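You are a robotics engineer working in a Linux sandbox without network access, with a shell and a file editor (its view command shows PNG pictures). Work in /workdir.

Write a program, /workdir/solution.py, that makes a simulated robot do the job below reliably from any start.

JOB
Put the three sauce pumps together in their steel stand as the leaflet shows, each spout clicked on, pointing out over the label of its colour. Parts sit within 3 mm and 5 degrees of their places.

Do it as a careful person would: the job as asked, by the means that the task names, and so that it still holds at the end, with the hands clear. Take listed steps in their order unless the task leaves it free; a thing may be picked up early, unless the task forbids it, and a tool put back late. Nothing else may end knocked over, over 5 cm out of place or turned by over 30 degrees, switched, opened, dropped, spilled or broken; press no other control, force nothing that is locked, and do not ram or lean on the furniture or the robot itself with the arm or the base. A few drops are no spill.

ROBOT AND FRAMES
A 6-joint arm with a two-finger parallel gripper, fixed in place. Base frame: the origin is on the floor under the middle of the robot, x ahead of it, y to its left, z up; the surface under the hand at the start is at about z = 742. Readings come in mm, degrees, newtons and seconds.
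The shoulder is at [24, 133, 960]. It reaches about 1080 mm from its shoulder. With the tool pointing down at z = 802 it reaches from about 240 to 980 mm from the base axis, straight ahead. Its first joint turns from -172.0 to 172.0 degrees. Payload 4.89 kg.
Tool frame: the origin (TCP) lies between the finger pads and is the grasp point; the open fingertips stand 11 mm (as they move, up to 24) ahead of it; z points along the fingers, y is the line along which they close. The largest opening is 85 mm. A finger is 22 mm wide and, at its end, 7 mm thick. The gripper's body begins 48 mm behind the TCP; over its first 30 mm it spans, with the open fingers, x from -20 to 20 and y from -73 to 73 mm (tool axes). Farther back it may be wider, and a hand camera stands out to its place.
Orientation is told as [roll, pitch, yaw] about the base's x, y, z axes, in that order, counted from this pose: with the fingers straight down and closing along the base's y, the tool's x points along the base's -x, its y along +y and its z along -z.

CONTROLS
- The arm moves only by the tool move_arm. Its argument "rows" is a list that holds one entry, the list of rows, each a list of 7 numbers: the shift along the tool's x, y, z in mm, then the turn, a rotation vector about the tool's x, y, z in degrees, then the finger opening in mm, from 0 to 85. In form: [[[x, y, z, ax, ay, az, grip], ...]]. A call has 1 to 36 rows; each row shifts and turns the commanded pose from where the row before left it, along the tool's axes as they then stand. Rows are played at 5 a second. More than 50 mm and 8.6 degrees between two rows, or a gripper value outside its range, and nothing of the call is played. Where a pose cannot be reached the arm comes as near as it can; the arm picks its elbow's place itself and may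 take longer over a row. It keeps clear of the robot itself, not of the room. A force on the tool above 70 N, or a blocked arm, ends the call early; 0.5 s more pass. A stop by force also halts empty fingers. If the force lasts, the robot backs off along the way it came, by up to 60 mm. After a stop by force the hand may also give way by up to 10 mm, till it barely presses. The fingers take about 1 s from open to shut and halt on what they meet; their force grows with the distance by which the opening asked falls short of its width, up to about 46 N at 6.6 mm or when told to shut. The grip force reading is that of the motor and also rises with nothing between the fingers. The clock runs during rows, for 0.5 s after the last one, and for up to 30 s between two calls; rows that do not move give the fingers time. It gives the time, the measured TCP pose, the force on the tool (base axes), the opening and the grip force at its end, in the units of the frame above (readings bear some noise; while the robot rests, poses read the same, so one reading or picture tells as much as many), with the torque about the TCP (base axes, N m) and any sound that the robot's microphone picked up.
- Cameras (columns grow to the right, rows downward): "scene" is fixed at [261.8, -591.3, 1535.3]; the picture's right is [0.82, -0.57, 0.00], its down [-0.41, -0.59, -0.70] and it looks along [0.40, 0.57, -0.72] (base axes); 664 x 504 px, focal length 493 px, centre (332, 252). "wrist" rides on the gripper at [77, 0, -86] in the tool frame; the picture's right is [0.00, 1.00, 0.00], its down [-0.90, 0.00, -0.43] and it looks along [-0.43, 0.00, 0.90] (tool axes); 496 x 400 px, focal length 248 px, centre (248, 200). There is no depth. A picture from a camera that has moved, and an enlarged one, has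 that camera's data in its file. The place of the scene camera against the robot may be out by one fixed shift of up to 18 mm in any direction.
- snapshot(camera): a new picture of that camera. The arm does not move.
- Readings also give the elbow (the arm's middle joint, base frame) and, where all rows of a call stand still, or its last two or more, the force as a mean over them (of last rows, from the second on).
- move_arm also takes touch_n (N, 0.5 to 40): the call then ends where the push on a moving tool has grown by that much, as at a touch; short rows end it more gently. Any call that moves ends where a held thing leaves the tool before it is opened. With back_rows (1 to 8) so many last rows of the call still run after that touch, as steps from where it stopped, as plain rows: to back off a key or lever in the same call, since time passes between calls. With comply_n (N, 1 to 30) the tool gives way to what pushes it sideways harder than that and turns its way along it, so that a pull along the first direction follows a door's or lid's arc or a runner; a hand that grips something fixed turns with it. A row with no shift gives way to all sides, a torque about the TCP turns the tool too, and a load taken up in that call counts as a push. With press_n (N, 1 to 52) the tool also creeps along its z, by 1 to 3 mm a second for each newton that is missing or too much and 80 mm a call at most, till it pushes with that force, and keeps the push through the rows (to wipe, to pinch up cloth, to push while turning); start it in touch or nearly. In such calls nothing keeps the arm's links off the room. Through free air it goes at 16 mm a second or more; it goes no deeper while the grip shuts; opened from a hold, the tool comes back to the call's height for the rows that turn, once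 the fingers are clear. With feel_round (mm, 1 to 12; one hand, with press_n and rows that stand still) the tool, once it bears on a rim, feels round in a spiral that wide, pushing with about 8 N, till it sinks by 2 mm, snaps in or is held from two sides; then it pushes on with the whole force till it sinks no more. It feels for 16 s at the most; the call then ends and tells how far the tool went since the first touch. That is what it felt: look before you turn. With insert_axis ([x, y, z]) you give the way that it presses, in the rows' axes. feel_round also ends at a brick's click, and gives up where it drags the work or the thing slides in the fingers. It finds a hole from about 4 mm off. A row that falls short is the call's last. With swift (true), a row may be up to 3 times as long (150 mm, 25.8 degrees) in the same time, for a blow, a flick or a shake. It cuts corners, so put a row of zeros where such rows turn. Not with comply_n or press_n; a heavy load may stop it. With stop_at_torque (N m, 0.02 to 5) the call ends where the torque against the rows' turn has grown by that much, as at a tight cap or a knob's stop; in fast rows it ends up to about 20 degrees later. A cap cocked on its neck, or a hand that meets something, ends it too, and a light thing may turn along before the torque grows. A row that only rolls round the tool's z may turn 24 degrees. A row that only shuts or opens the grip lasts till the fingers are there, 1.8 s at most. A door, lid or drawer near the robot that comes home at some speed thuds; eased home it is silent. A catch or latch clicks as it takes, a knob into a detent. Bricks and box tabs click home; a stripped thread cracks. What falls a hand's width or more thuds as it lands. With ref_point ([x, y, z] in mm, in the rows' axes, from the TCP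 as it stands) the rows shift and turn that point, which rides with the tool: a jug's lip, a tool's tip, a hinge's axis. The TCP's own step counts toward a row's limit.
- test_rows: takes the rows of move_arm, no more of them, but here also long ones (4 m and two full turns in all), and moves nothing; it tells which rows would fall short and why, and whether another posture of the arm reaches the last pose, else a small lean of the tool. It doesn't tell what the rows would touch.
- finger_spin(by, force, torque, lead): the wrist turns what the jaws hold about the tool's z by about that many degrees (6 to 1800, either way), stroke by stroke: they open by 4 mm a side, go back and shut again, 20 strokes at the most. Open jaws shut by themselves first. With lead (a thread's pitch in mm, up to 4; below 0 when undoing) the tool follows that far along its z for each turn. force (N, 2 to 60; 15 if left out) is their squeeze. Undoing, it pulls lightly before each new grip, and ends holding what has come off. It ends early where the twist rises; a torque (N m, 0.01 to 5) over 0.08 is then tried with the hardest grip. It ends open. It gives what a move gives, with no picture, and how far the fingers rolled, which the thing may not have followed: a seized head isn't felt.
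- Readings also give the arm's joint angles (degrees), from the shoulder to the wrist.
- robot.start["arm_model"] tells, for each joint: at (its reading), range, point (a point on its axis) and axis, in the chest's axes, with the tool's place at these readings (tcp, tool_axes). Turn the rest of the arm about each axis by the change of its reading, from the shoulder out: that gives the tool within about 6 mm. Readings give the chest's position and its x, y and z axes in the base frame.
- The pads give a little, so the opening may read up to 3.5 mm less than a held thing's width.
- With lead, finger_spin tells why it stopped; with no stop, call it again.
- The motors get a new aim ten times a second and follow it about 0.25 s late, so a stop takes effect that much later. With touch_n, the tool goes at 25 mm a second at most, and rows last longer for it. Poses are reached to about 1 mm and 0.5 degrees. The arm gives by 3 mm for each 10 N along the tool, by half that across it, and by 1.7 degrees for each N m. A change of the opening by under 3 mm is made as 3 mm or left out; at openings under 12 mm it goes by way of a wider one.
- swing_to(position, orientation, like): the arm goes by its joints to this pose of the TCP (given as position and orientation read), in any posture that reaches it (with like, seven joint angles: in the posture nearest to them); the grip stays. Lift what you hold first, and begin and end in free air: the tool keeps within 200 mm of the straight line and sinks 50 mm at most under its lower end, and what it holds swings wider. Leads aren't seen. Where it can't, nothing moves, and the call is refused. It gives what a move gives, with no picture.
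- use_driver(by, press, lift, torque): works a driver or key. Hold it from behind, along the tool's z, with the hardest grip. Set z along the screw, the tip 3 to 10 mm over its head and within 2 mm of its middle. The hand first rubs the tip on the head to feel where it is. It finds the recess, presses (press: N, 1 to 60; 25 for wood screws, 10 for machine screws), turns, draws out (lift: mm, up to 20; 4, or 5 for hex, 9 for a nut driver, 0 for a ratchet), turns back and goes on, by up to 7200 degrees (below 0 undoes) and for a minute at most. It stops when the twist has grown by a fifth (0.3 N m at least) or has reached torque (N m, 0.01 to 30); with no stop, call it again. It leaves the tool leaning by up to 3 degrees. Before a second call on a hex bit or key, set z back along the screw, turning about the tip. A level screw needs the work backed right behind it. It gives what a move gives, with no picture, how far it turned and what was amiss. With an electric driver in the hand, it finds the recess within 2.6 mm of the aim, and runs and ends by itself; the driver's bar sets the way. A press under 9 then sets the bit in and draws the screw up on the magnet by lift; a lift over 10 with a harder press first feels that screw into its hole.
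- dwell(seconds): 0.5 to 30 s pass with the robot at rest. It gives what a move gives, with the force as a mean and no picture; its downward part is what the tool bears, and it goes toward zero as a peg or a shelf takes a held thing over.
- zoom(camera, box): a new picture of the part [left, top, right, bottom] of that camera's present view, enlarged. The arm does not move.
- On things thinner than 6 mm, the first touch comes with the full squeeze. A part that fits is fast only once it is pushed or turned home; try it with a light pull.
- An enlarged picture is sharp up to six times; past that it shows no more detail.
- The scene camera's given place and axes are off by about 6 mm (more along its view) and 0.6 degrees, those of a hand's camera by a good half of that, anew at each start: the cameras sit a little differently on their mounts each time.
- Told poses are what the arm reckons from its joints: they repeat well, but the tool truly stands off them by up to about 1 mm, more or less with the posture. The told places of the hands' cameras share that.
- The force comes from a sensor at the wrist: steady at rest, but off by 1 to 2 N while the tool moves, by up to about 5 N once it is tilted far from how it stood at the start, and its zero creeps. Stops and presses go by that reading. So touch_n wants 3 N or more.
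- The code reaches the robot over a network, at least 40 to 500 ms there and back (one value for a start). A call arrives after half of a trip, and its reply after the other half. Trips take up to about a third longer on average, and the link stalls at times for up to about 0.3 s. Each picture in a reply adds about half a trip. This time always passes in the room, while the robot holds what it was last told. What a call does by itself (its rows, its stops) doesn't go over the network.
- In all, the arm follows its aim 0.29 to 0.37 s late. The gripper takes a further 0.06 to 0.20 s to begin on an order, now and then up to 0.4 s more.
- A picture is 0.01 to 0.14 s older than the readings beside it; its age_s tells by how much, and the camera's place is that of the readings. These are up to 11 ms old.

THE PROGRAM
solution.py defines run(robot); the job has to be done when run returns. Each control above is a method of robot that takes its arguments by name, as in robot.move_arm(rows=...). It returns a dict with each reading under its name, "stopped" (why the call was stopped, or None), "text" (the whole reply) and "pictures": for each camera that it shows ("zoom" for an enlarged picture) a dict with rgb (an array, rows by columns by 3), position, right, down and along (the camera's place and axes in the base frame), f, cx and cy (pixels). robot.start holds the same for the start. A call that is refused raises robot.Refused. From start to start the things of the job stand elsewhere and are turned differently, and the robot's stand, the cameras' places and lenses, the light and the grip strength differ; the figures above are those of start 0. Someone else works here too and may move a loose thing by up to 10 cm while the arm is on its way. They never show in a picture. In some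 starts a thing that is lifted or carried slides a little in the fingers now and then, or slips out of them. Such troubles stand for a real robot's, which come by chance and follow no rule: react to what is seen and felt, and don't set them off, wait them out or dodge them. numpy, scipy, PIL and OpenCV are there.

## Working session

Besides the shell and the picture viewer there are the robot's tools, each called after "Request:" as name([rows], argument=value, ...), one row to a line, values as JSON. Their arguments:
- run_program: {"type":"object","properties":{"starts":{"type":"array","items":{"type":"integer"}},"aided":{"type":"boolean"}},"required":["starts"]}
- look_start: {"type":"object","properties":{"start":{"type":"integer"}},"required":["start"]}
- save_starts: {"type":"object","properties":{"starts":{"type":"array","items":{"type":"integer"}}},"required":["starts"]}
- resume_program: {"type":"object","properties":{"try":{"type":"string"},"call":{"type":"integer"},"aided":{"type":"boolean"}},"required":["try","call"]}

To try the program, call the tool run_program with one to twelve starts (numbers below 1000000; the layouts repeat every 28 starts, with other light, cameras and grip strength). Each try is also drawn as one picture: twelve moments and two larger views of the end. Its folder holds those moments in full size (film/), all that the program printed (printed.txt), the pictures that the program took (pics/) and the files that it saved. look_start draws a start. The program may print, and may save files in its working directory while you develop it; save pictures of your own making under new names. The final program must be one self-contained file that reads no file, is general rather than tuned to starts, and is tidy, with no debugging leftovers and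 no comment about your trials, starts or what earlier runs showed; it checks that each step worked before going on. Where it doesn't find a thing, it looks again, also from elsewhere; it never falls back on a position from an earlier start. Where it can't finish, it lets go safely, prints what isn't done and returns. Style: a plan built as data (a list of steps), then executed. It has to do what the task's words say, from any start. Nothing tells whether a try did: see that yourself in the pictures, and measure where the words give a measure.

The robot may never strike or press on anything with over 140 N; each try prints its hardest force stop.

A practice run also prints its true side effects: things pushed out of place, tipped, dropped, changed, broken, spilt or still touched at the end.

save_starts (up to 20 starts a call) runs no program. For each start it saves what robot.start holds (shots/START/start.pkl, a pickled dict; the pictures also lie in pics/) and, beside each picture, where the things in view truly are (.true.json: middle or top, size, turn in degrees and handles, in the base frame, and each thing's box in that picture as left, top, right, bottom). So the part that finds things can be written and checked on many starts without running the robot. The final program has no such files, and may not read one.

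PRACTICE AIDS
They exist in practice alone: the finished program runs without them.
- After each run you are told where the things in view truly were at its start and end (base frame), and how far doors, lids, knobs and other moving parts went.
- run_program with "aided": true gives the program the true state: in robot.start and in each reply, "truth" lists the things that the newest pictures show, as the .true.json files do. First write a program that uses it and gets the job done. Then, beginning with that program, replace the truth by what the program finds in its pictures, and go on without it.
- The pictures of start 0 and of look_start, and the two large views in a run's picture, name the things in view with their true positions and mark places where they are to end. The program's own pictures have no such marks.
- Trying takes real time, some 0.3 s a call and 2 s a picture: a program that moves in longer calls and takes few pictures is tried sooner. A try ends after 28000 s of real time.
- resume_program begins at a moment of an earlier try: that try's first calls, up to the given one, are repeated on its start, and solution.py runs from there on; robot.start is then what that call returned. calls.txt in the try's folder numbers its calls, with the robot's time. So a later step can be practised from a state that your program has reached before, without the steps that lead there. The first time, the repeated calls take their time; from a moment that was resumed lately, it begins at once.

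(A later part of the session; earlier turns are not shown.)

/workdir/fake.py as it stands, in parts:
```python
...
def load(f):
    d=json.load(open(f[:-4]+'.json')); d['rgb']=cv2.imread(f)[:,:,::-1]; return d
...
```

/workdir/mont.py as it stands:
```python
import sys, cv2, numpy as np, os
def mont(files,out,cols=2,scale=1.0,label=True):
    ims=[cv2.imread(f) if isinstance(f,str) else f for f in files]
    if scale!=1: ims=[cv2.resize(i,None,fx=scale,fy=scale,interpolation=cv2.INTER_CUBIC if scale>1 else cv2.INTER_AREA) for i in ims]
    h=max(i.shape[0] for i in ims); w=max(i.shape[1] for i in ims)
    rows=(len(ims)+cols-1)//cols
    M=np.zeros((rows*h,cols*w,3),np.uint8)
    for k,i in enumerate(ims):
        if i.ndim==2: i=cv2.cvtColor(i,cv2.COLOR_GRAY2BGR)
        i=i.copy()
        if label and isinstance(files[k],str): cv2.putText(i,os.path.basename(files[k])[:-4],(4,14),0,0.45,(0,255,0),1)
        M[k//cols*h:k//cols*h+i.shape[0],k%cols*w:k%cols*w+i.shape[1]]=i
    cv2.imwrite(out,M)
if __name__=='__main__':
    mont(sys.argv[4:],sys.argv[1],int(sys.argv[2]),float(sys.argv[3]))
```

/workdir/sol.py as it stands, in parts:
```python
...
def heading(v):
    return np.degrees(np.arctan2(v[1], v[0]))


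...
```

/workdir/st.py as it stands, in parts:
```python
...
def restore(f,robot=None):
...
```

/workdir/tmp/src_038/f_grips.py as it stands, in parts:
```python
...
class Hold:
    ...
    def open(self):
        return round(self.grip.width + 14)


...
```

Request:
run_program(starts=[108,109], aided=true)

```text
start 108: the program ran to its end; ended at 2525 s after 797 calls; force stops 0; side effects: none; picture: runs/039_start108/film.png
truly, at the start (base frame, mm): sauce pump stand middle [665.0, -100.0, 766.0], turned -90.0 degrees; sauce pot middle [807.0, -112.0, 786.0], turned 133.0 degrees; pump lid middle [648.0, 119.0, 755.0], turned -85.0 degrees; pump barrel middle [530.0, -108.0, 794.0], turned 161.0 degrees; pump plunger middle [707.0, -381.0, 798.0], turned -97.0 degrees; sauce pot middle [780.0, 187.0, 786.0], turned -88.0 degrees; pump lid middle [645.0, 202.0, 755.0], turned -88.0 degrees; pump barrel middle [829.0, -232.0, 796.0], turned -65.0 degrees; pump plunger middle [769.0, -388.0, 798.0], turned -97.0 degrees; sauce pot middle [839.0, 386.0, 786.0], turned 156.0 degrees; pump lid middle [440.0, 219.0, 753.0], turned 121.0 degrees; pump barrel middle [838.0, -334.0, 800.0], turned -97.0 degrees; pump plunger middle [831.0, -395.0, 798.0], turned -97.0 degrees; red spout middle [610.0, -363.0, 755.0], turned -108.0 degrees; yellow spout middle [429.0, -380.0, 754.0], turned -27.0 degrees; brown spout middle [533.0, -253.0, 754.0], turned 67.0 degrees
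truly, at the end (base frame, mm): sauce pump stand middle [665.0, -100.0, 766.0], turned -90.0 degrees; sauce pot middle [665.0, -186.0, 794.0], turned -90.0 degrees; pump lid middle [664.0, -99.0, 846.0], turned -90.0 degrees; pump barrel middle [773.0, -277.0, 757.0], turned -90.0 degrees; pump plunger middle [506.0, 32.0, 793.0], turned -72.0 degrees; sauce pot middle [664.0, -14.0, 794.0], turned -90.0 degrees; pump lid middle [664.0, -15.0, 846.0], turned -90.0 degrees; pump barrel middle [732.0, -253.0, 757.0], turned -90.0 degrees; pump plunger middle [642.0, -100.0, 866.0], turned 151.0 degrees; sauce pot middle [664.0, -100.0, 794.0], turned 90.0 degrees; pump lid middle [665.0, -186.0, 846.0], turned -90.0 degrees; pump barrel middle [642.0, -99.0, 819.0], turned -47.0 degrees; pump plunger middle [715.0, 241.0, 794.0], turned -46.0 degrees; red spout middle [626.0, 171.0, 755.0], turned 0.0 degrees; yellow spout middle [620.0, -100.0, 922.0], turned -90.0 degrees; brown spout middle [489.0, -295.0, 754.0], turned 83.0 degrees
DEAD fit the barrel of pump 1 459
DEAD fit the barrel of pump 3 706 8 drops

start 109: the program ran to its end; ended at 2977 s after 822 calls; force stops 0; side effects: sauce lid1 was dropped, not set down; sauce lid2 was dropped, not set down; sauce barrel0 was dropped, not set down; picture: runs/039_start109/film.png
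truly, at the start (base frame, mm): sauce pump stand middle [673.0, -89.0, 766.0], turned -92.0 degrees; sauce pot middle [713.0, 381.0, 786.0], turned -65.0 degrees; pump lid middle [418.0, -10.0, 753.0], turned -43.0 degrees; pump barrel middle [809.0, -34.0, 796.0], turned 60.0 degrees; pump plunger middle [700.0, -393.0, 798.0], turned -92.0 degrees; sauce pot middle [741.0, 104.0, 786.0], turned -94.0 degrees; pump lid middle [565.0, 165.0, 755.0], turned -83.0 degrees; pump barrel middle [501.0, -258.0, 794.0], turned 89.0 degrees; pump plunger middle [762.0, -396.0, 798.0], turned -92.0 degrees; sauce pot middle [890.0, 257.0, 786.0], turned -84.0 degrees; pump lid middle [565.0, 297.0, 755.0], turned 71.0 degrees; pump barrel middle [836.0, -201.0, 796.0], turned 23.0 degrees; pump plunger middle [824.0, -398.0, 798.0], turned -92.0 degrees; red spout middle [525.0, -333.0, 754.0], turned 99.0 degrees; yellow spout middle [417.0, -311.0, 754.0], turned 102.0 degrees; brown spout middle [549.0, -80.0, 755.0], turned -14.0 degrees
truly, at the end (base frame, mm): sauce pump stand middle [673.0, -89.0, 766.0], turned -92.0 degrees; sauce pot middle [673.0, -89.0, 794.0], turned -92.0 degrees; pump lid middle [673.0, -88.0, 846.0], turned -92.0 degrees; pump plunger middle [700.0, -393.0, 798.0], turned -92.0 degrees; sauce pot middle [670.0, -175.0, 794.0], turned 88.0 degrees; pump lid middle [675.0, -2.0, 846.0], turned -92.0 degrees; pump barrel middle [653.0, -2.0, 819.0], turned -60.0 degrees; pump plunger middle [649.0, -175.0, 867.0], turned -67.0 degrees; sauce pot middle [676.0, -2.0, 794.0], turned -92.0 degrees; pump lid middle [671.0, -175.0, 846.0], turned -92.0 degrees; pump barrel middle [649.0, -175.0, 819.0], turned -18.0 degrees; pump plunger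 middle [654.0, -2.0, 867.0], turned 9.0 degrees; red spout middle [631.0, -1.0, 922.0], turned -92.0 degrees; yellow spout middle [391.0, 379.0, 754.0], turned 0.0 degrees; brown spout middle [558.0, -74.0, 754.0], turned 120.0 degrees; pump drainer middle [763.0, -365.0, 756.0], turned -92.0 degrees
DEAD fit the barrel of pump 2 598
DEAD fit the spout of pump 3 822 11 drops
```

```bash
cd /workdir && for s in 108 109; do echo == $s; grep -v '^  \|^\[\|^SLID\|^$' runs/039_start$s/out.txt | sed 's/array//g; s/\. /,/g' | cut -c1-150; done
```

```text
== 108
DROP 69 pot ([515.0, -183.0, 768.0], 89)
Trouble (fit the pot of pump 3): slipped.
SEARCH pot [ 514,-182, 768.] 0.68 (([ 515., -182.,  768.]), 89, 0.73, False)
GONE brown spout 0.12
MOVED pot 0.12
SEARCH pot [ 493,-204, 768.] 0.72 (([ 493., -204.,  768.]), 88, 0.67, False)
DRAGGED -0.9 [ 473,-184, 768.] -141 [-0.3  1.9  9,] None
SEARCH pot [ 475,-196, 768.] 0.62 (([ 476., -196.,  768.]), 88, 0.61, False)
DROP 153 lid ([674.0, 196.0, 754.0], 165)
Trouble (fit the lid of pump 2): slipped.
SEARCH lid [674,197,753.] 0.6 (([674., 197., 753.]), 164, 0.66, False)
STOPOVER lid 164 60
SEARCH lid [671,284,755.] 0.73 (([671., 284., 755.]), 0, 0.7, False)
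DROP 216 lid ([507.0, 264.0, 754.0], 1)
Trouble (fit the lid of pump 3): slipped.
SEARCH lid [506,265,754.] 0.75 (([506., 265., 754.]), 1, 0.81, False)
DROP 253 barrel ([729.0, -263.0, 757.0], 87)
Trouble (fit the barrel of pump 1): slipped.
SEARCH barrel [ 729,-262, 757.] 0.33 (([ 729., -262.,  757.]), 86, 0.46, False)
SEARCH barrel [ 853,-345, 797.] 0.35 (([ 866., -373.,  757.]), 86, 0.27, False)
SEARCH barrel [ 634,-353, 799.] 0.34 (([ 622., -359.,  806.]), 158, 0.26, True)
ASIDE yellow spout
ASIDE barrel
ASIDE plunger
ASIDE plunger
ASIDE plunger
ASIDE red spout
ASIDE barrel
Trouble (fit the barrel of pump 1): the barrel can't be gripped so that it goes in.
ASIDE barrel
ASIDE barrel
ASIDE barrel
ASIDE barrel
ASIDE barrel
ASIDE barrel
ASIDE barrel
Trouble (fit the barrel of pump 1): the barrel can't be gripped so that it goes in.
DEAD fit the barrel of pump 1 459
DROP 470 barrel ([696.0, 208.0, 757.0], 87)
Trouble (fit the barrel of pump 2): slipped.
SEARCH barrel [696,208,757.] 0.41 (([696., 208., 757.]), 86, 0.51, False)
SEARCH barrel [585,  5,806.] 0.29 (([619., -34., 892.]), 3, 0.31, True)
SEARCH barrel [642, 45,781.] 0.26 (([643.,  -8., 808.]), 2, 0.46, True)
DROP 522 barrel ([732.0, -253.0, 757.0], 86)
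Trouble (fit the barrel of pump 3): slipped.
SEARCH barrel [ 787,-276, 757.] 0.35 (([ 788., -276.,  757.]), 87, 0.35, False)
SEARCH barrel [ 741,-249, 787.] 0.31 (([ 746., -284.,  768.]), 91, 0.34, True)
SEARCH barrel [ 745,-199, 757.] 0.27 (([ 734., -239.,  757.]), 87, 0.36, False)
SEARCH barrel [ 742,-245, 786.] 0.39 (([ 746., -284.,  768.]), 91, 0.35, True)
SEARCH barrel [427,365,792.] 0.36 (([417., 358., 797.]), 159, 0.28, True)
SEARCH barrel [ 476,-289, 798.] 0.35 (([ 468., -291.,  796.]), 180, 0.17, False)
SEARCH barrel [418,357,793.] 0.51 (([415., 356., 800.]), 160, 0.25, True)
SEARCH barrel [ 779,-329, 822.] 0.4 (([ 805., -291.,  768.]), 60, 0.37, True)
SEARCH barrel [891,-72,757.] 0.3 (([869., -33., 757.]), 86, 0.21, False)
Trouble (fit the barrel of pump 3): a barrel isn't to be seen.
SEARCH barrel [ 788,-276, 757.] 0.32 (([ 788., -276.,  757.]), 87, 0.37, False)
SEARCH barrel [ 749,-249, 794.] 0.31 (([ 731., -283.,  768.]), 89, 0.34, True)
SEARCH barrel [ 746,-199, 757.] 0.29 (([ 732., -240.,  759.]), 87, 0.4, True)
SEARCH barrel [ 474,-291, 788.] 0.36 (([ 463., -290.,  795.]), 1, 0.22, True)
SEARCH barrel [ 808,-292, 774.] 0.36 (([ 787., -276.,  757.]), 87, 0.36, False)
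SEARCH barrel [422,361,798.] 0.33 (([416., 358., 797.]), 159, 0.28, True)
SEARCH barrel [ 640,-187, 815.] 0.56 (([ 664., -222.,  807.]), 84, 0.31, True)
SEARCH barrel [ 742,-245, 787.] 0.36 (([ 746., -285.,  768.]), 91, 0.35, True)
SEARCH barrel [ 612,-155, 894.] 0.35 (([ 638., -183.,  810.]), 8, 0.39, True)
Trouble (fit the barrel of pump 3): a barrel isn't to be seen.
DEAD fit the barrel of pump 3 706
DROP 717 plunger ([613.0, 222.0, 754.0], 86)
Trouble (fit the plunger of pump 2): slipped.
SEARCH plunger [486, -7,753.] 0.64 (([520.,  25., 795.]), 18, 0.35, True)
SEARCH plunger [612,222,754.] 0.56 (([612., 222., 754.]), 86, 0.63, False)
DROP 768 yellow spout ([402.0, 389.0, 754.0], 0)
Trouble (fit the spout of pump 2): slipped.
SEARCH yellow spout [400,389,755.] 0.72 (([401., 389., 755.]), 1, 0.75, False)
== 109
DROP 52 pot ([618.0, 225.0, 792.0], 15)
Trouble (fit the pot of pump 1): slipped.
SEARCH pot [618,226,792.] 0.72 (([618., 226., 792.]), 15, 0.74, True)
DROP 89 pot ([748.0, 401.0, 786.0], 1)
Trouble (fit the pot of pump 2): slipped.
SEARCH pot [748,402,786.] 0.65 (([748., 403., 786.]), 1, 0.83, False)
DROP 128 pot ([675.0, 115.0, 769.0], 88)
Trouble (fit the pot of pump 3): slipped.
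SEARCH pot [675,116,768.] 0.85 (([675., 116., 768.]), 87, 0.77, False)
DRAGGED 1.3 [755,196,768.] -122 [-3.6 -1.8  8.6] None
SEARCH pot [757,181,768.] 0.8 (([757., 181., 768.]), 88, 0.72, False)
DRAGGED 1.5 [757,181,768.] -69 [0.7 1.2 7.4] None
SEARCH pot [758,182,768.] 0.77 (([758., 182., 768.]), 88, 0.75, False)
Trouble (fit the pot of pump 3): the pot slipped out of the fingers.
SEARCH pot [778,124,768.] 0.85 (([779., 125., 768.]), 88, 0.71, False)
DRAGGED 1.5 [759,170,768.] -72 [ 0.6 -0.9  8.8] None
SEARCH pot [759,170,768.] 0.79 (([759., 170., 769.]), 88, 0.74, False)
DROP 245 lid ([368.0, -71.0, 759.0], 15)
Trouble (fit the lid of pump 1): slipped.
SEARCH lid [368,-70,757.] 0.71 (([368., -70., 758.]), 16, 0.68, True)
DROP 283 lid ([637.0, 259.0, 757.0], 5)
Trouble (fit the lid of pump 2): slipped.
SEARCH lid [637,260,755.] 0.63 (([637., 260., 757.]), 5, 0.7, True)
DROP 321 lid ([627.0, 347.0, 755.0], 0)
Trouble (fit the lid of pump 3): slipped.
SEARCH lid [627,348,754.] 0.79 (([627., 348., 755.]), 0, 0.77, False)
DROP 360 barrel ([413.0, -8.0, 756.0], 87)
Trouble (fit the barrel of pump 1): slipped.
SEARCH barrel [414, -2,757.] 0.4 (([414.,  -7., 756.]), 86, 0.66, False)
STOPOVER barrel 86 86
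DROP 414 barrel ([654.0, -1.0, 819.0], 0)
Trouble (fit the barrel of pump 2): slipped.
SEARCH barrel [ 708,-323, 808.] 0.71 (([ 685., -355.,  801.]), 94, 0.3, True)
SEARCH barrel [ 400,-272, 795.] 0.49 (([ 403., -297.,  795.]), 158, 0.26, True)
SEARCH barrel [735, -9,815.] 0.46 (([716., -34., 799.]), 157, 0.24, True)
SEARCH barrel [ 711,-420, 861.] 0.44 (([ 690., -448.,  756.]), 89, 0.33, True)
SEARCH barrel [ 498,-338, 795.] 0.36 (([ 536., -375.,  769.]), 104, 0.21, True)
SEARCH barrel [ 864,-192, 846.] 0.34 (([ 854., -204.,  797.]), 19, 0.36, True)
SEARCH barrel [ 407,-311, 799.] 0.35 (([ 403., -305.,  799.]), 159, 0.27, True)
SEARCH barrel [893, -3,757.] 0.26 (([894., -30., 757.]), 87, 0.27, False)
SEARCH barrel [893, 78,757.] 0.26 (([896.,  84., 757.]), 86, 0.28, False)
Trouble (fit the barrel of pump 2): a barrel isn't to be seen.
SEARCH barrel [ 705,-323, 799.] 0.58 (([ 701., -329.,  819.]), 4, 0.28, True)
SEARCH barrel [ 505,-293, 792.] 0.3 (([ 465., -329.,  757.]), 86, 0.21, False)
SEARCH barrel [ 585,-105, 807.] 0.26 (([577., -89., 777.]), 66, 0.27, True)
SEARCH barrel [ 414,-309, 797.] 0.55 (([ 404., -307.,  794.]), 157, 0.27, True)
SEARCH barrel [ 646,-219, 858.] 0.38 (([ 658., -208.,  800.]), 84, 0.37, True)
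SEARCH barrel [ 757,-473, 761.] 0.34 (([ 734., -475.,  757.]), 89, 0.3, True)
SEARCH barrel [ 498,-339, 794.] 0.36 (([ 536., -376.,  768.]), 104, 0.21, True)
SEARCH barrel [896, 61,757.] 0.3 (([895.,  77., 757.]), 86, 0.31, False)
SEARCH barrel [891,-31,757.] 0.29 (([894., -30., 757.]), 86, 0.24, False)
Trouble (fit the barrel of pump 2): a barrel isn't to be seen.
DEAD fit the barrel of pump 2 598
DROP 609 barrel ([948.0, -348.0, 756.0], 87)
Trouble (fit the barrel of pump 3): slipped.
SEARCH barrel [ 948,-347, 757.] 0.59 (([ 948., -347.,  757.]), 87, 0.66, False)
STOPOVER barrel 87 86
DROP 659 plunger ([878.0, -349.0, 795.0], 0)
Trouble (fit the plunger of pump 1): slipped.
SEARCH plunger [ 879,-348, 794.] 0.53 (([ 879., -348.,  794.]), 0, 0.53, False)
SEARCH plunger [ 684,-406, 796.] 0.57 (([ 690., -404.,  794.]), 161, 0.34, True)
SEARCH plunger [ 768,-522, 759.] 0.29 (([ 733., -502.,  757.]), 91, 0.24, True)
DROP 712 plunger ([700.0, -393.0, 798.0], 0)
Trouble (fit the plunger of pump 3): slipped.
SEARCH plunger [ 502,-386, 748.] 0.51 (([ 505., -384.,  753.]), 86, 0.57, False)
NOT SITTING plunger 0.68 [-1.3 -1.8  1.6] [-0.4  0.3 -0,]
MOVED brown spout 0.13
ASIDE yellow spout
Trouble (fit the spout of pump 3): the brown spout can't be got at.
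SEARCH brown spout [559,-73,755.] 0.54 (([559., -73., 755.]), 0, 0.6, False)
Trouble (fit the spout of pump 3): the brown spout can't be got at.
SEARCH brown spout [559,-73,755.] 0.54 (([559., -73., 755.]), 0, 0.57, False)
SEARCH brown spout [601,-87,803.] 0.2 (([560., -73., 754.]), 174, 0.41, False)
Trouble (fit the spout of pump 3): the brown spout can't be got at.
DEAD fit the spout of pump 3 822
```

```bash
cd /workdir && ls runs/039_start109 runs/039_start108 | head -80; tail -30 runs/039_start109/out.txt | cut -c1-170; ls runs/039_start109/pics | tail -12
```

```text
runs/039_start108:
calls.txt
cases.pkl
film
film.png
log.pkl
out.txt
pics
printed.txt
solution.py
state_025.pkl
state_040.pkl
state_058.pkl
state_069.pkl
state_128.pkl
state_142.pkl
state_153.pkl
state_205.pkl
state_216.pkl
state_242.pkl
state_253.pkl
state_368.pkl
state_459.pkl
state_471.pkl
state_511.pkl
state_522.pkl
state_614.pkl
state_706.pkl
state_717.pkl
state_757.pkl
state_768.pkl

runs/039_start109:
calls.txt
cases.pkl
film
film.png
log.pkl
out.txt
pics
printed.txt
solution.py
state_041.pkl
state_052.pkl
state_078.pkl
state_090.pkl
state_117.pkl
state_128.pkl
state_184.pkl
state_232.pkl
state_245.pkl
state_272.pkl
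state_283.pkl
state_309.pkl
state_321.pkl
state_349.pkl
state_360.pkl
state_403.pkl
state_414.pkl
state_506.pkl
state_598.pkl
state_609.pkl
state_648.pkl
state_660.pkl
state_701.pkl
state_712.pkl
state_755.pkl
state_777.pkl
state_792.pkl
state_804.pkl
   hand 0.81 [ 0.5  0.4 -0.6  0.1  0.2  0.2]
   centre [ 1.7 -1.8] -0.0 [-1.1 -0.4  1. ]   centre [ 0.3 -1. ] -0.0 [-1.4  0.6  1.7]   centre [-0.   0.4] -0.0 [-1.6  1.1  1.3]
   sits plunger 0.75 [0.4 0.9 1. ] [-0.8  0.3 -0. ]
   look red spout 0.5 [-2.1 -0.4 -0.3 -0.4 -0.3  4.7]
   red spout [ 510. -330.  755.] lean 1
   round 0.43 [-0.   0.4 -0.3 -0.6 -0.1  1.7]   grip 31.5 [ 0.5  0.3  0.  -0.1  0.   0.1] [-0.9  0.   2.1]
SLID red spout 0.51 [ -0.1   0.7   0.8   0.1  -0.9 -10.5]
   support stand 0.85 [ 0.1 -1.4 -0.1];   support plunger 0.62 [0.3 0.1 0. ]; off 10.7
SLID red spout 0.67 [ -1.   -0.4   1.   -0.    0.9 -12.2]
   support stand 0.83 [ 0.3 -0.  -0. ];   support plunger 0.64 [-0.  0. -0.]; off 12.2
   hand 0.68 [ 0.4  0.1 -0.3 -0.1 -0.1 -0.1]
   support stand 0.8 [-0.2 -0.2  0. ];   support plunger 0.63 [-0.   0.1  0. ]; off 0.5
   lower 1.0 [-0.5  0.1  1.8] [ 0.1 -0. ]
   push -0.3 [-0.4 -0.5  8.2] heard: snap
   centre [ 0.1 -0.8] 0.1 [-0.4 -0.5  8.2]   centre [0.8 0. ] 0.1 [-1.   0.5  1.7]   centre [-0.1  0.4] -0.4 [-1.4 -0.1  0.9]
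   sits red spout 0.82 [ 0.4 -0.3  0.1] [-0.3  0.5  0.5]
   look brown spout 0.13 [ 0.2 -1.1  0.   0.   0.   0.4]
MOVED brown spout 0.13
ASIDE yellow spout
   look yellow spout 0.78 [-0.2  0.2 -0.1 -0.2 -0.   0.5]
   yellow spout [ 418. -311.  755.] lean 1
   round 0.72 [-0.   0.3 -0.3 -0.5  0.   0.1]   grip 32.1 [-0.3  0.4 -0.4  0.3 -0.1  0.1] [-0.7 -0.3  1.3]
   hand 0.72 [-1.8  0.4  1.7  0.   0.2 -0.2]
Trouble (fit the spout of pump 3): the brown spout can't be got at.
SEARCH brown spout [559. -73. 755.] 0.54 (array([559., -73., 755.]), 0, 0.6, False)
Trouble (fit the spout of pump 3): the brown spout can't be got at.
SEARCH brown spout [559. -73. 755.] 0.54 (array([559., -73., 755.]), 0, 0.57, False)
SEARCH brown spout [601. -87. 803.] 0.2 (array([560., -73., 754.]), 174, 0.41, False)
Trouble (fit the spout of pump 3): the brown spout can't be got at.
DEAD fit the spout of pump 3 822
870_wrist.json
870_wrist.png
872_wrist.json
872_wrist.png
874_wrist.json
874_wrist.png
876_wrist.json
876_wrist.png
878_wrist.json
878_wrist.png
880_wrist.json
880_wrist.png
```

```bash
cd /workdir && python mont.py tmp/m.png 2 1.3 runs/039_start109/pics/87[468]_wrist.png runs/039_start109/film/$(ls runs/039_start109/film | sort | tail -3 | head -1); ls runs/039_start109/film; cat > t29.py <<'E'
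import sys,st,sol,collections
from sol import *
w=st.restore(sys.argv[1]); b=w.bench
print([(t.name,np.round(t.centre),round(heading(t.T[:,0])),t.lost) for t in b.things if t.T is not None and t not in sum(b.stacks,[])])
E
python t29.py runs/039_start109/state_804.pkl
```

```text
00_0s.png
01_48s.png
02_177s.png
03_305s.png
04_522s.png
05_790s.png
06_1121s.png
07_1334s.png
08_1656s.png
09_2098s.png
10_2553s.png
11_2977s.png
[('stand', array([673., -88., 766.]), -92, False), ('drainer', array([ 764., -364.,  756.]), -93, False), ('barrel', array([525., -93., 796.]), 0, True), ('plunger', array([ 701., -392.,  798.]), -92, False), ('brown spout', array([559., -73., 755.]), 120, True), ('yellow spout', array([391., 380., 753.]), 0, False)]
```

View /workdir/tmp/m.png

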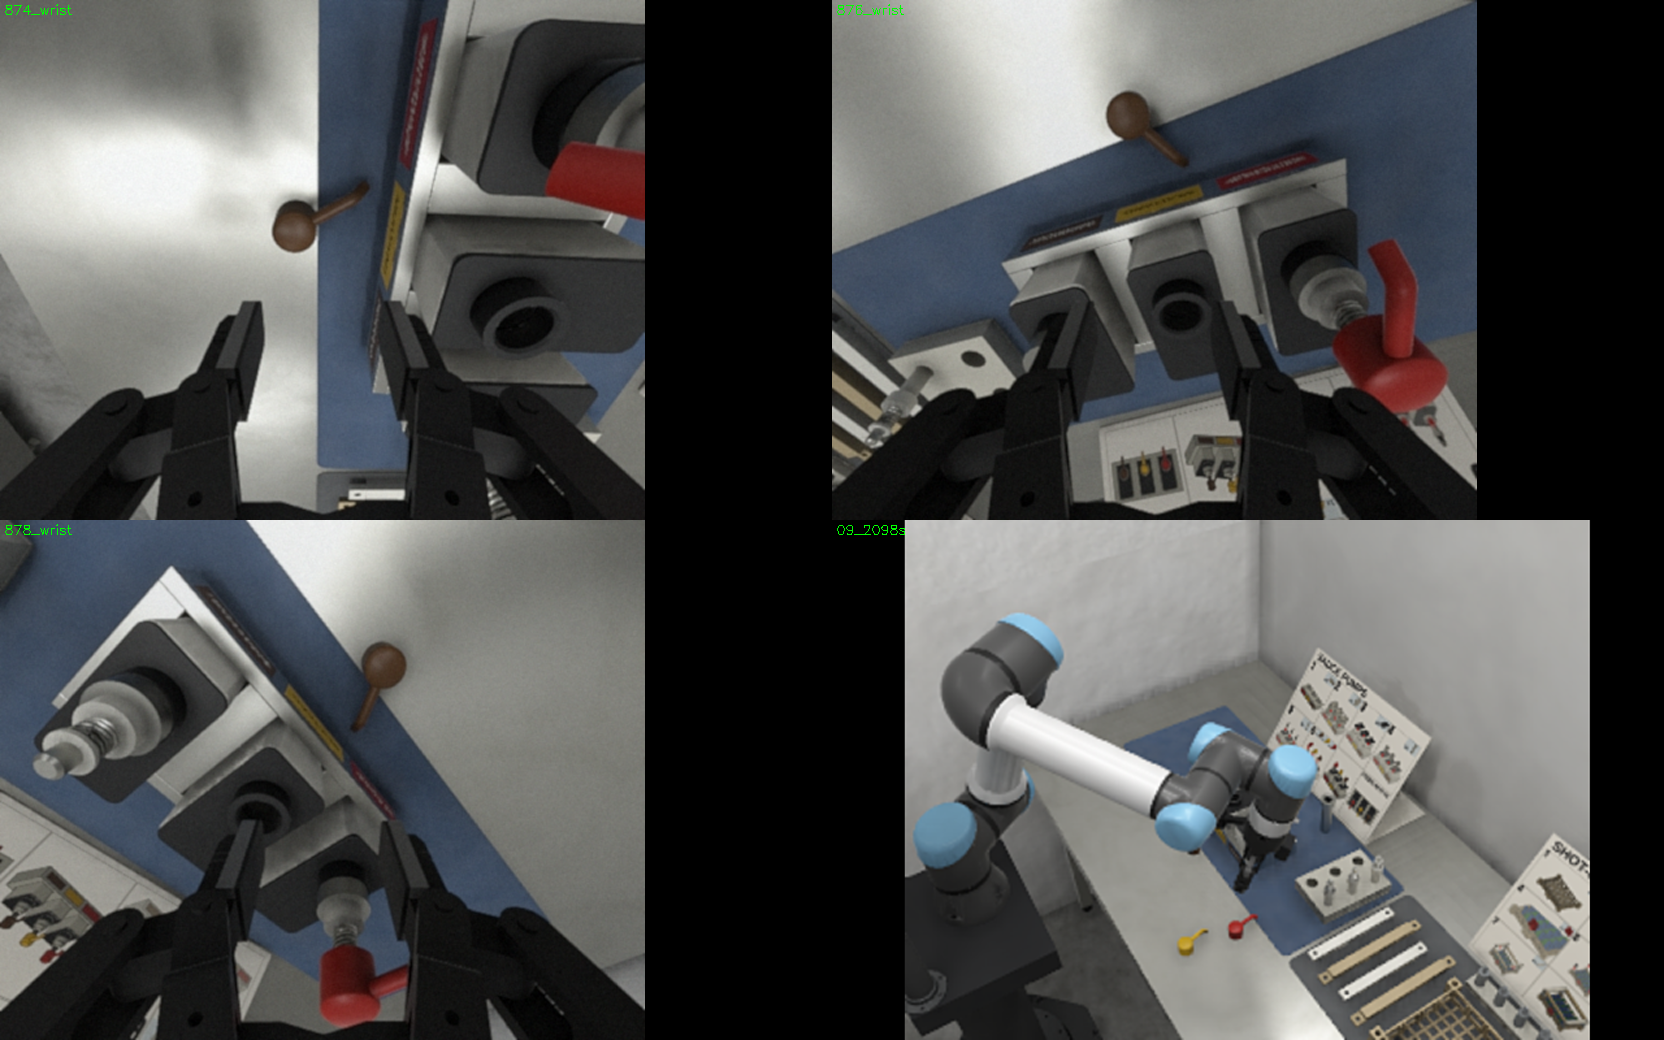

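```bash
cd /workdir && python t29.py runs/039_start108/state_368.pkl; grep -n "^ *5[23][0-9]\b" runs/039_start108/calls.txt | head -3; python - <<'E'
import pickle,numpy as np,cv2
S=pickle.load(open('runs/039_start108/cases.pkl','rb'))
print([(n,d['i'],d['kind'],d['reach']) for n,d in enumerate(S)])
ims=[]
for n,d in enumerate(S):
    if d['kind']=='barrel' and d['reach']==40 and len(ims)<3 or d['kind']=='barrel' and d['i']>522 and d['reach']==40 and len(ims)<6:
        ims+=[cv2.imdecode(p['data']['png'],1)[...,::-1] for p in d['pics']]
cv2.imwrite('tmp/m.png',np.vstack([np.hstack(ims[:3]),np.hstack(ims[3:6])]))
E
```

```text
[('stand', array([ 665., -100.,  766.]), -90, False), ('drainer', array([ 772., -357.,  756.]), -96, False), ('barrel', array([ 807., -107.,  796.]), -15, False), ('barrel', array([ 729., -262.,  757.]), 169, False), ('barrel', array([716., 137., 796.]), 0, False), ('plunger', array([596., 102., 795.]), 0, False), ('plunger', array([506.,  32., 793.]), -14, False), ('plunger', array([715., 242., 795.]), 15, False), ('red spout', array([625., 172., 755.]), 0, False), ('brown spout', array([ 488., -293.,  755.]), 83, False), ('yellow spout', array([415., 347., 753.]), 0, False)]
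520:520 1423.5 s move_arm
521:521 1425.1 s dwell
522:522 1425.1 s snapshot
[(0, 75, 'pot', 220), (1, 81, 'pot', 40), (2, 89, 'pot', 220), (3, 95, 'pot', 40), (4, 107, 'pot', 220), (5, 113, 'pot', 40), (6, 159, 'lid', 220), (7, 165, 'lid', 40), (8, 184, 'lid', 220), (9, 190, 'lid', 40), (10, 222, 'lid', 220), (11, 228, 'lid', 40), (12, 259, 'barrel', 220), (13, 265, 'barrel', 40), (14, 271, 'barrel', 40), (15, 277, 'barrel', 40), (16, 477, 'barrel', 220), (17, 483, 'barrel', 40), (18, 489, 'barrel', 40), (19, 495, 'barrel', 40), (20, 528, 'barrel', 220), (21, 534, 'barrel', 40), (22, 540, 'barrel', 40), (23, 546, 'barrel', 40), (24, 562, 'barrel', 220), (25, 568, 'barrel', 40), (26, 574, 'barrel', 40), (27, 580, 'barrel', 40), (28, 596, 'barrel', 220), (29, 602, 'barrel', 40), (30, 608, 'barrel', 40), (31, 614, 'barrel', 40), (32, 620, 'barrel', 220), (33, 626, 'barrel', 40), (34, 632, 'barrel', 40), (35, 638, 'barrel', 40), (36, 654, 'barrel', 220), (37, 660, 'barrel', 40), (38, 666, 'barrel', 40), (39, 672, 'barrel', 40), (40, 688, 'barrel', 220), (41, 694, 'barrel', 40), (42, 700, 'barrel', 40), (43, 706, 'barrel', 40), (44, 723, 'plunger', 220), (45, 729, 'plunger', 40), (46, 735, 'plunger', 40), (47, 774, 'spout', 220), (48, 780, 'spout', 40)]
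```

View /workdir/tmp/m.png

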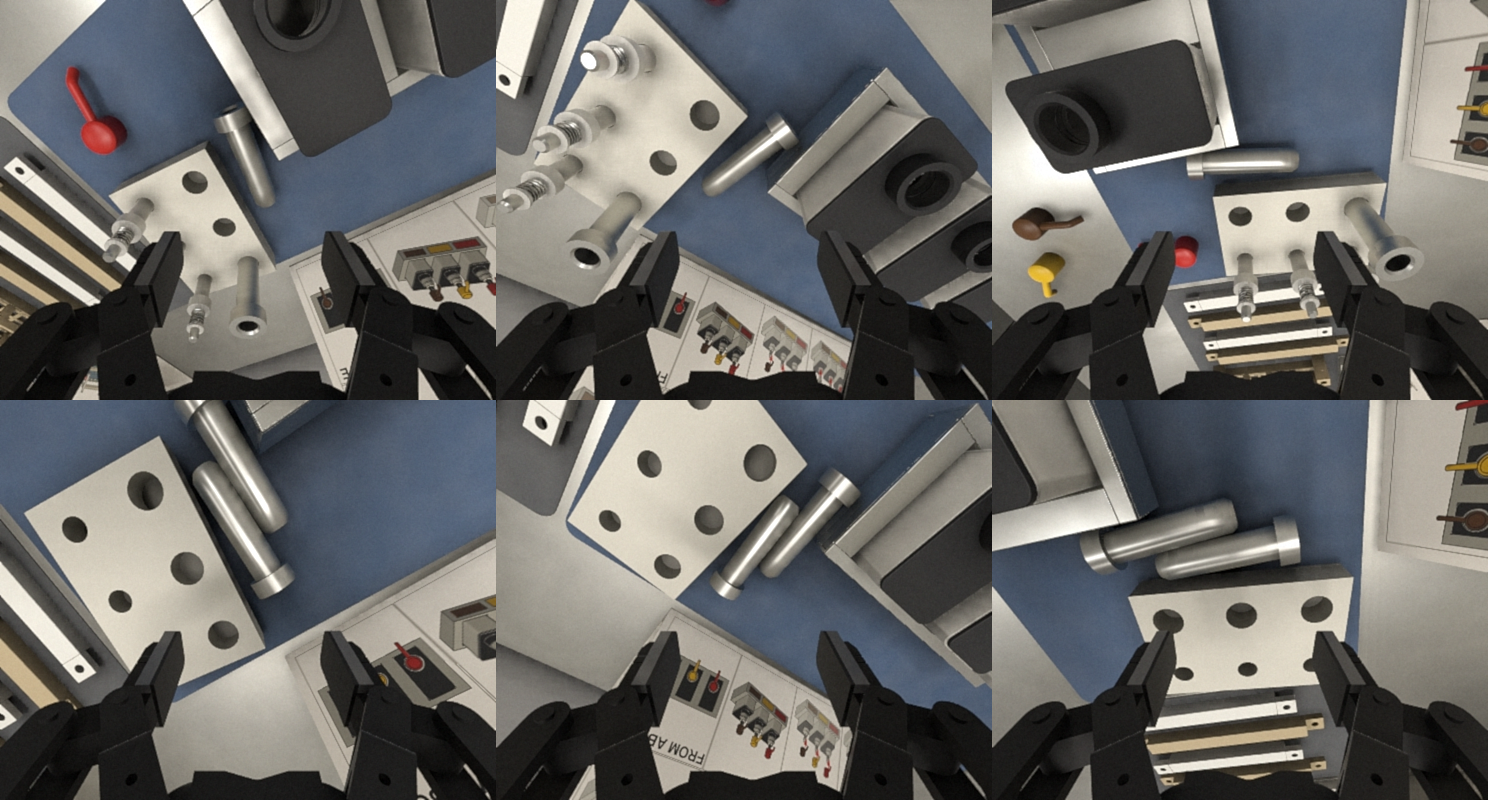

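```bash
cd /workdir && cat t14.py && echo ---- && cat t23.py && echo ---- && cat t22.py | head -40; ls shots | wc -l; ls tmp/*.pkl tmp/base tmp/state
```

```text
from t13 import *
from mont import mont
class FakeArm: held=None
def bench(d):
    b=Bench(FakeArm()); b.mat=b.bars.T=d['mat']; b.fixed=[(ROOM,d['fixed'][0]),(LEAFLET.shape,d['fixed'][1])]; b.labels=['a']
    T=[Thing(K[n],t,colour=c,lost=l) for n,c,t,l,_ in d['things']]
    b.stand,b.drainer,b.loose=T[0],T[1],T[2:]
    return b,[t for t,x in zip(T,d['things']) if x[4]][0]
def draw(p,k,T,im,col):
    pts=apply(T,k.shape.seen_from(apply(inv(T),p.T[:3,3]))[0]); pts=pts[p.sees(pts)]
    for u,v in p.pixels(pts): cv2.circle(im,(int(round(u)),int(round(v))),0,col,-1)
if __name__=='__main__':
    S=pickle.load(open(sys.argv[1],'rb')); ims=[]
    for n in map(int,sys.argv[2:]):
        d=S[n]; b,th=bench(d); P=[pic(p) for p in d['pics']]; t0=time.time()
        r=b.sightings(th,P,d['near'],d['reach'])
        print(n,d['kind'],'%.0fs'%(time.time()-t0),[(*np.round(t.centre).astype(int).tolist(),round(tilt(t.T)),round(float(t.score),2),int(t.askew)) for t in r[:2]],'TRUE',[(t['centre'],t['tilt']) for t in d['truth'] if t['name'].split()[-1]==d['kind'] and (d['near'] is None or norm(np.array(t['centre'])-d['near'])<250)])
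        for p in P[:3]:
            im=p.rgb[:,:,::-1].astype('uint8').copy()
            if r: draw(p,th.kind,r[0].T,im,(0,255,0))
            ims.append(im[:300])
    mont(ims[:9],'tmp/m.png',3,0.85)
----
import st,time
from sol import *
np.set_printoptions(suppress=True,precision=0,linewidth=180)
w=st.restore('tmp/base/s100_77.pkl'); b=w.bench; p=w.chosen[POT,1]
M=inv(b.mat); print(len(list(drag_holds(p))))
for k in range(4):
    if Transfer(b,p,Place(p.T)).taking(p.T)<np.inf: break
    t=time.time(); o,poses,T=plan_drag(b,p); print(time.time()-t)
    print(o,len(poses),'tilt',tilt(poses[0]@DOWN),'pot from',apply(M,p.centre),heading(p.T[:,2]),'to',apply(M@T,POT.shape.centre),heading(T[:,2])); p.T=T
----
import st,fake,sys
from sol import *
np.set_printoptions(suppress=True,precision=1,linewidth=180)
def pics(w,run,ns):
    o=[]
    for n in ns:
        d=fake.load(f'{run}/pics/{n:03d}_wrist.png'); p=Picture(d,w.arm.mount,w.arm.white); p.hand=(hand_shape(72),p.told@inv(CAMERA)); o.append(p)
    return o
def seat(w,part,bay):
    part.T=w.place_of(part.kind,bay).T; part.lost=False; w.bench.loose.remove(part); w.bench.stacks[bay].append(part); w.chosen[part.kind,bay]=part
def near(w,kind,x,y): return min((t for t in w.bench.loose if t.kind is kind and t.T is not None),key=lambda t:norm(t.centre[:2]-[x,y]))
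def bay_at(w,x,y): return min(range(3),key=lambda b:norm((w.bench.stand.T@pose(BAYS[b]))[:2,3]-[x,y]))
class R: i=0
if __name__=='__main__':
    w=st.restore('tmp/base/s100.pkl'); b=w.bench; w.arm.robot=R
    seat(w,near(w,POT,810,18),bay_at(w,695,5))
    p=near(w,POT,877,252); p.lost=True; w.chosen[POT,1]=p
    P=pics(w,'runs/032_start100',(94,96,98))
    s=b.sightings(p,P,np.array([1000,290,770.]),60)[0]; print(s.centre,s.score,s.T,inv(b.mat)@s.T, inv(b.mat)@b.fixed[1][1])
    b.put(p,s.T); w.arm.T=P[-1].told@inv(CAMERA); w.arm.grip=72; st.dump(w,'tmp/base/s100_77.pkl')
    P=pics(w,'runs/032_start100',(117,119,121)); p.lost=True
    s=b.sightings(p,P,np.array([1000,290,770.]),60)[0]; print(s.centre,s.score,inv(b.mat)@s.T)
    w=st.restore('tmp/base/s102.pkl'); b=w.bench; w.arm.robot=R
    for x,y in ((644,-505),(753,-387),(900,-217)): seat(w,near(w,POT,x,y),[len(s) for s in b.stacks].index(0))
    seat(w,near(w,LID,566,-287),bay_at(w,521,-436)); seat(w,near(w,LID,675,-222),bay_at(w,464,-500))
    p=near(w,LID,801,-87); p.T=raised(LID.resting(LID.rests[0],0,654,-250),TABLE_Z); p.lost=True; w.chosen[LID,bay_at(w,408,-566)]=p
    w.arm.T=pics(w,'runs/032_start102',(313,))[0].told@inv(CAMERA); w.arm.grip=0; st.dump(w,'tmp/base/s102_270.pkl')
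28
tmp/c0.pkl
tmp/c1.pkl
tmp/f0.pkl
tmp/f1.pkl
tmp/mats.pkl
tmp/s0.pkl
tmp/s1.pkl
tmp/s36.pkl

tmp/base:
s100.pkl
s100_77.pkl
s102.pkl
s102_270.pkl

tmp/state:
s100_77.pkl
s102_270.pkl
```

```bash
cd /workdir && grep -l mats.pkl *.py; cat t20.py; python - <<'E'
import pickle
m=pickle.load(open('tmp/mats.pkl','rb')); print(type(m),len(m)); k=list(m)[0] if isinstance(m,dict) else 0; print(k,m[k])
E
ls shots/0 shots/0/pics; head -c 600 shots/0/pics/*scene*.true.json
```

```text
t4.py
t7.py
import pickle,sys,glob,numpy as np
np.set_printoptions(suppress=True,precision=1,linewidth=180)
for f in sys.argv[1:]:
    try: log=pickle.load(open(f+'/log.pkl','rb'))
    except Exception: continue
    for i,(n,kw,r) in enumerate(log):
        if 'left the tool' in str(r.get('stopped')) and i>3:
            print(f,i,r['stopped'][:18],'rows',len(kw['rows'][0]),'tcp',log[i-2][2].get('position'),log[i-1][2].get('position'),r['position'],r['orientation'],'op',log[i-1][2].get('opening'),r['opening'],[l for l in r['text'].split('\n') if l.startswith('heard')])
            ref={(t['name'],tuple(np.round(np.array(t['centre'])/6))) for j in range(max(0,i-40),i-1) for t in log[j][2].get('truth') or []}
            seen=set()
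            for j in range(i,min(i+8,len(log))):
                for t in log[j][2].get('truth') or []:
                    k=(t['name'],tuple(np.round(np.array(t['centre'])/6)))
                    if k not in ref and k not in seen: seen.add(k); print('      ',j,t['name'],t['centre'],t['yaw'],t['tilt'])
<class 'dict'> 28
0 [[ 9.99985819e-01  5.31661173e-03 -3.07395711e-04  6.32359373e+02]
 [-5.31645966e-03  9.99985746e-01  4.93437250e-04  5.10558620e+01]
 [ 3.10014744e-04 -4.91795996e-04  9.99999831e-01  7.41486606e+02]
 [ 0.00000000e+00  0.00000000e+00  0.00000000e+00  1.00000000e+00]]
shots/0:
pics
start.pkl

shots/0/pics:
000_scene.json
000_scene.png
000_scene.true.json
000_wrist.json
000_wrist.png
000_wrist.true.json
{"time_s": 0.0, "things": [{"name": "sauce pump stand", "centre": [559.0, 18.0, 766.0], "size": [270.0, 132.0, 50.0], "yaw": -86.0, "tilt": 0, "foot_top_z": [741.0, 791.0], "box": [225, 218, 354, 339]}, {"name": "sauce pot", "centre": [713.0, 74.0, 786.0], "size": [58.0, 110.0, 90.0], "yaw": 150.0, "tilt": 0, "foot_top_z": [741.0, 831.0], "box": [320, 192, 349, 254]}, {"name": "pump lid", "centre": [545.0, 210.0, 755.0], "size": [58.0, 110.0, 27.0], "yaw": -92.0, "tilt": 0, "foot_top_z": [741.0, 768.0], "box": [214, 215, 264, 246]}, {"name": "pump barrel", "centre": [856.0, -281.0, 794.0], "si
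```

```bash
cd /workdir && python t20.py runs/0[12]*_start* runs/03[0-8]*_start* 2>&1 | cut -c1-200 | grep -v "^       .*\(stand\|drainer\)" | awk '/^runs/{n=0} {if(n++<3) print}' | head -90; cat t7.py | head -30
```

```text
runs/016_start2 150 stopped in row 5:  rows 29 tcp [948.9, -248.2, 774.6] [949.1, -248.1, 809.4] [898.4, -193.0, 899.6] [-0.1, -3.6, -6.7] op 24.4 0.0 []
       150 pump barrel [938.0, -239.0, 756.0] 87.0 87
runs/017_start6 34 stopped in row 6:  rows 18 tcp [740.4, 473.8, 825.2] [740.1, 473.8, 859.7] [706.8, 348.3, 957.8] [0.1, -0.3, 100.8] op 57.6 52.4 ['heard: thud']
       34 sauce pot [829.0, 560.0, 771.0] 110.0 90
       35 sauce pot [829.0, 561.0, 768.0] 170.0 87
runs/018_start16 134 stopped in row 4:  rows 10 tcp [683.8, -122.0, 861.4] [683.6, -121.8, 896.3] [666.2, -90.6, 1001.4] [0.0, -0.4, -26.7] op 34.8 0.0 []
runs/019_start18 88 stopped in row 5:  rows 18 tcp [643.0, -506.8, 825.1] [642.7, -506.5, 860.1] [608.8, -516.3, 956.8] [0.4, 0.4, -116.0] op 57.2 52.6 []
       88 sauce pot [645.0, -539.0, 787.0] 129.0 0
runs/020_start21 47 stopped in row 4:  rows 16 tcp [895.8, 266.4, 825.5] [896.2, 266.3, 859.8] [860.6, 230.5, 957.9] [0.3, 1.7, -1.7] op 57.5 53.7 []
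       47 sauce pot [903.0, 265.0, 786.0] -101.0 1
runs/020_start21 129 stopped in row 11: rows 29 tcp [515.8, 271.4, 778.7] [515.5, 271.2, 813.5] [557.8, 137.0, 928.6] [-0.3, -0.1, -57.4] op 38.1 0.0 ['heard: thud']
       129 pump lid [523.0, 192.0, 754.0] 51.0 1
runs/021_start13 48 stopped in row 5:  rows 21 tcp [730.1, 349.0, 825.3] [729.9, 349.0, 859.6] [706.0, 313.8, 957.4] [0.1, -0.2, 15.4] op 57.7 53.2 []
       48 sauce pot [693.0, 443.0, 768.0] 113.0 88
runs/021_start23 64 stopped in row 4:  rows 13 tcp [797.9, 338.2, 826.2] [798.0, 338.4, 860.7] [745.7, 222.0, 898.6] [0.2, 0.1, -7.5] op 57.5 53.2 []
       64 sauce pot [802.0, 398.0, 767.0] -87.0 88
runs/021_start6 103 stopped in row 5:  rows 17 tcp [561.5, 244.3, 778.8] [561.4, 244.2, 813.2] [558.7, 202.5, 898.9] [0.5, 0.6, -43.7] op 38.1 0.0 ['heard: thud']
       103 pump lid [563.0, 223.0, 755.0] -68.0 0
runs/021_start6 277 stopped in row 6:  rows 36 tcp [530.6, -214.9, 770.4] [530.4, -214.7, 805.2] [534.0, -205.4, 971.9] [0.6, 0.5, 108.5] op 32.0 0.0 []
       277 red spout [432.0, -61.0, 769.0] 47.0 14
       278 red spout [437.0, -65.0, 754.0] 70.0 0
runs/023_start13 4 stopped in row 3:  rows 3 tcp [693.5, 444.4, 818.2] [693.0, 384.6, 814.4] [693.1, 383.3, 814.4] [-0.3, -0.4, 89.6] op 42.7 45.1 []
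       4 sauce pot [693.0, 416.0, 767.0] 125.0 88
       5 sauce pot [691.0, 416.0, 767.0] 125.0 88
runs/023_start13 161 stopped in row 5:  rows 22 tcp [581.9, 376.3, 777.6] [582.0, 376.6, 812.8] [579.8, 368.7, 967.6] [1.1, -42.0, -14.7] op 2.8 0.0 []
       161 sauce pot [628.0, 421.0, 767.0] 156.0 88
runs/026_start23 178 stopped in row 10: rows 26 tcp [655.2, 352.4, 778.8] [655.2, 352.2, 813.6] [666.6, 221.1, 938.6] [1.4, -12.9, 26.6] op 2.7 0.0 ['heard: thud']
       178 sauce pot [837.0, 203.0, 779.0] 141.0 90
       179 sauce pot [835.0, 192.0, 768.0] -143.0 88
runs/030_start18 264 stopped in row 7:  rows 7 tcp None [215.1, -549.3, 770.8] [215.2, -550.1, 804.8] [-0.4, 0.7, 130.5] op 32.0 0.0 []
       264 red spout [224.0, -550.0, 754.0] 60.0 0
runs/030_start22 121 stopped in row 5:  rows 7 tcp None [858.2, 28.7, 861.9] [858.1, 28.7, 891.1] [0.2, 0.9, -13.2] op 35.5 0.0 []
runs/030_start22 286 stopped in row 10: rows 26 tcp [482.7, -145.2, 770.0] [482.8, -145.1, 804.8] [483.9, -83.8, 970.0] [0.0, -0.3, -144.8] op 31.8 0.0 ['heard: thud']
       286 brown spout [526.0, -343.0, 757.0] -41.0 15
       287 brown spout [532.0, -349.0, 754.0] -36.0 4
runs/031_start36 206 stopped in row 7:  rows 7 tcp None [887.6, -325.7, 832.6] [887.7, -325.7, 867.7] [-0.1, -0.1, -31.1] op 25.7 9.5 []
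runs/031_start36 228 stopped in row 5:  rows 12 tcp [889.4, -325.0, 832.1] [889.1, -325.0, 866.7] [835.2, -277.1, 981.4] [-0.1, -0.4, -27.1] op 25.7 0.0 ['heard: thud']
       228 pump plunger [936.0, -324.0, 779.0] -93.0 97
       229 pump plunger [951.0, -317.0, 765.0] -80.0 113
runs/031_start38 103 stopped in row 9:  rows 24 tcp [594.8, 389.3, 779.0] [595.0, 389.5, 813.7] [620.5, 237.2, 928.6] [0.2, -0.1, 106.7] op 38.1 0.0 ['heard: thud']
       103 pump lid [601.0, 311.0, 755.0] 35.0 0
runs/038_start105 77 stopped in row 5:  rows 11 tcp [716.7, 275.9, 779.2] [716.3, 275.8, 814.0] [687.2, 181.0, 899.8] [0.2, 0.3, -2.2] op 38.1 30.0 []
       77 pump lid [686.0, 342.0, 754.0] 55.0 168
       78 pump lid [689.0, 342.0, 754.0] 53.0 165
runs/038_start105 97 stopped in row 6:  rows 21 tcp [663.9, 362.9, 775.9] [664.0, 362.9, 810.8] [651.3, 371.1, 869.3] [-0.1, -9.5, -43.1] op 57.9 50.1 []
       97 pump lid [679.0, 481.0, 753.0] -155.0 0
runs/038_start105 278 stopped in row 7:  rows 23 tcp [492.1, -124.2, 769.5] [492.1, -124.2, 804.6] [514.8, -100.5, 970.5] [0.2, 0.3, 102.2] op 32.1 24.0 []
       278 red spout [342.0, 101.0, 760.0] 40.0 171
       279 red spout [357.0, 136.0, 751.0] -36.0 92
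from t6 import *
import json,pickle
M=pickle.load(open('tmp/mats.pkl','rb')); M[13]=pose(620,-37,741); 
def from_truth(t):
    k=NAMES[t['name'].split()[-1]]; c=np.array(t['centre'],float)
    if k is BARREL and t['tilt']>45:
        T=k.rests[1].pose(0,0,TABLE_Z,heading(c)+10)
    else: T=pose(0,0,t['foot_top_z'][0],yaw=t['yaw'])
    off={LID:[0,25,0],SPOUT:[0,-22.5,0]}.get(k,k.shape.centre)
    T[:2,3]+=c[:2]-apply(T,off)[:2]
    return k,T
class FakeArm:
    T=pose(450,0,1050)@DOWN; opening=85
    def move(s,*w,**k): s.T=w[-1]; return True
def world(s):
    d=pickle.load(open(f'shots/{s}/start.pkl','rb')); p=Picture(d['pictures']['scene'])
    b=Bench(FakeArm()); b.mat=level(M[13] if s==13 else find_mat([p]))
    b.fixed=[(ROOM,b.mat),(LEAFLET.shape,find_leaflet([p],b.mat))]
    for t in json.load(open(f'shots/{s}/pics/000_scene.true.json'))['things']:
        if t['name'].split()[-1] not in NAMES: continue
        k,T=from_truth(t); th=[x for x in b.things if x.kind is k and x.lost][0]; th.T=T; th.lost=False
    pl=[x for x in b.loose if x.kind is PLUNGER and not x.lost]
    if len(pl)==3: b.drainer.T=pose(*np.mean([x.T[:2,3] for x in pl],0),741,yaw=heading(pl[0].T[:,0]))@pose(-31); b.drainer.lost=False
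    return b
if __name__=='__main__':
  print([len(holds(k)) for k in STACK])
  for s in map(int,sys.argv[1:]):
    b=world(s); t0=time.time(); o=[]
    for kind in STACK:
      for bay in range(3):
```

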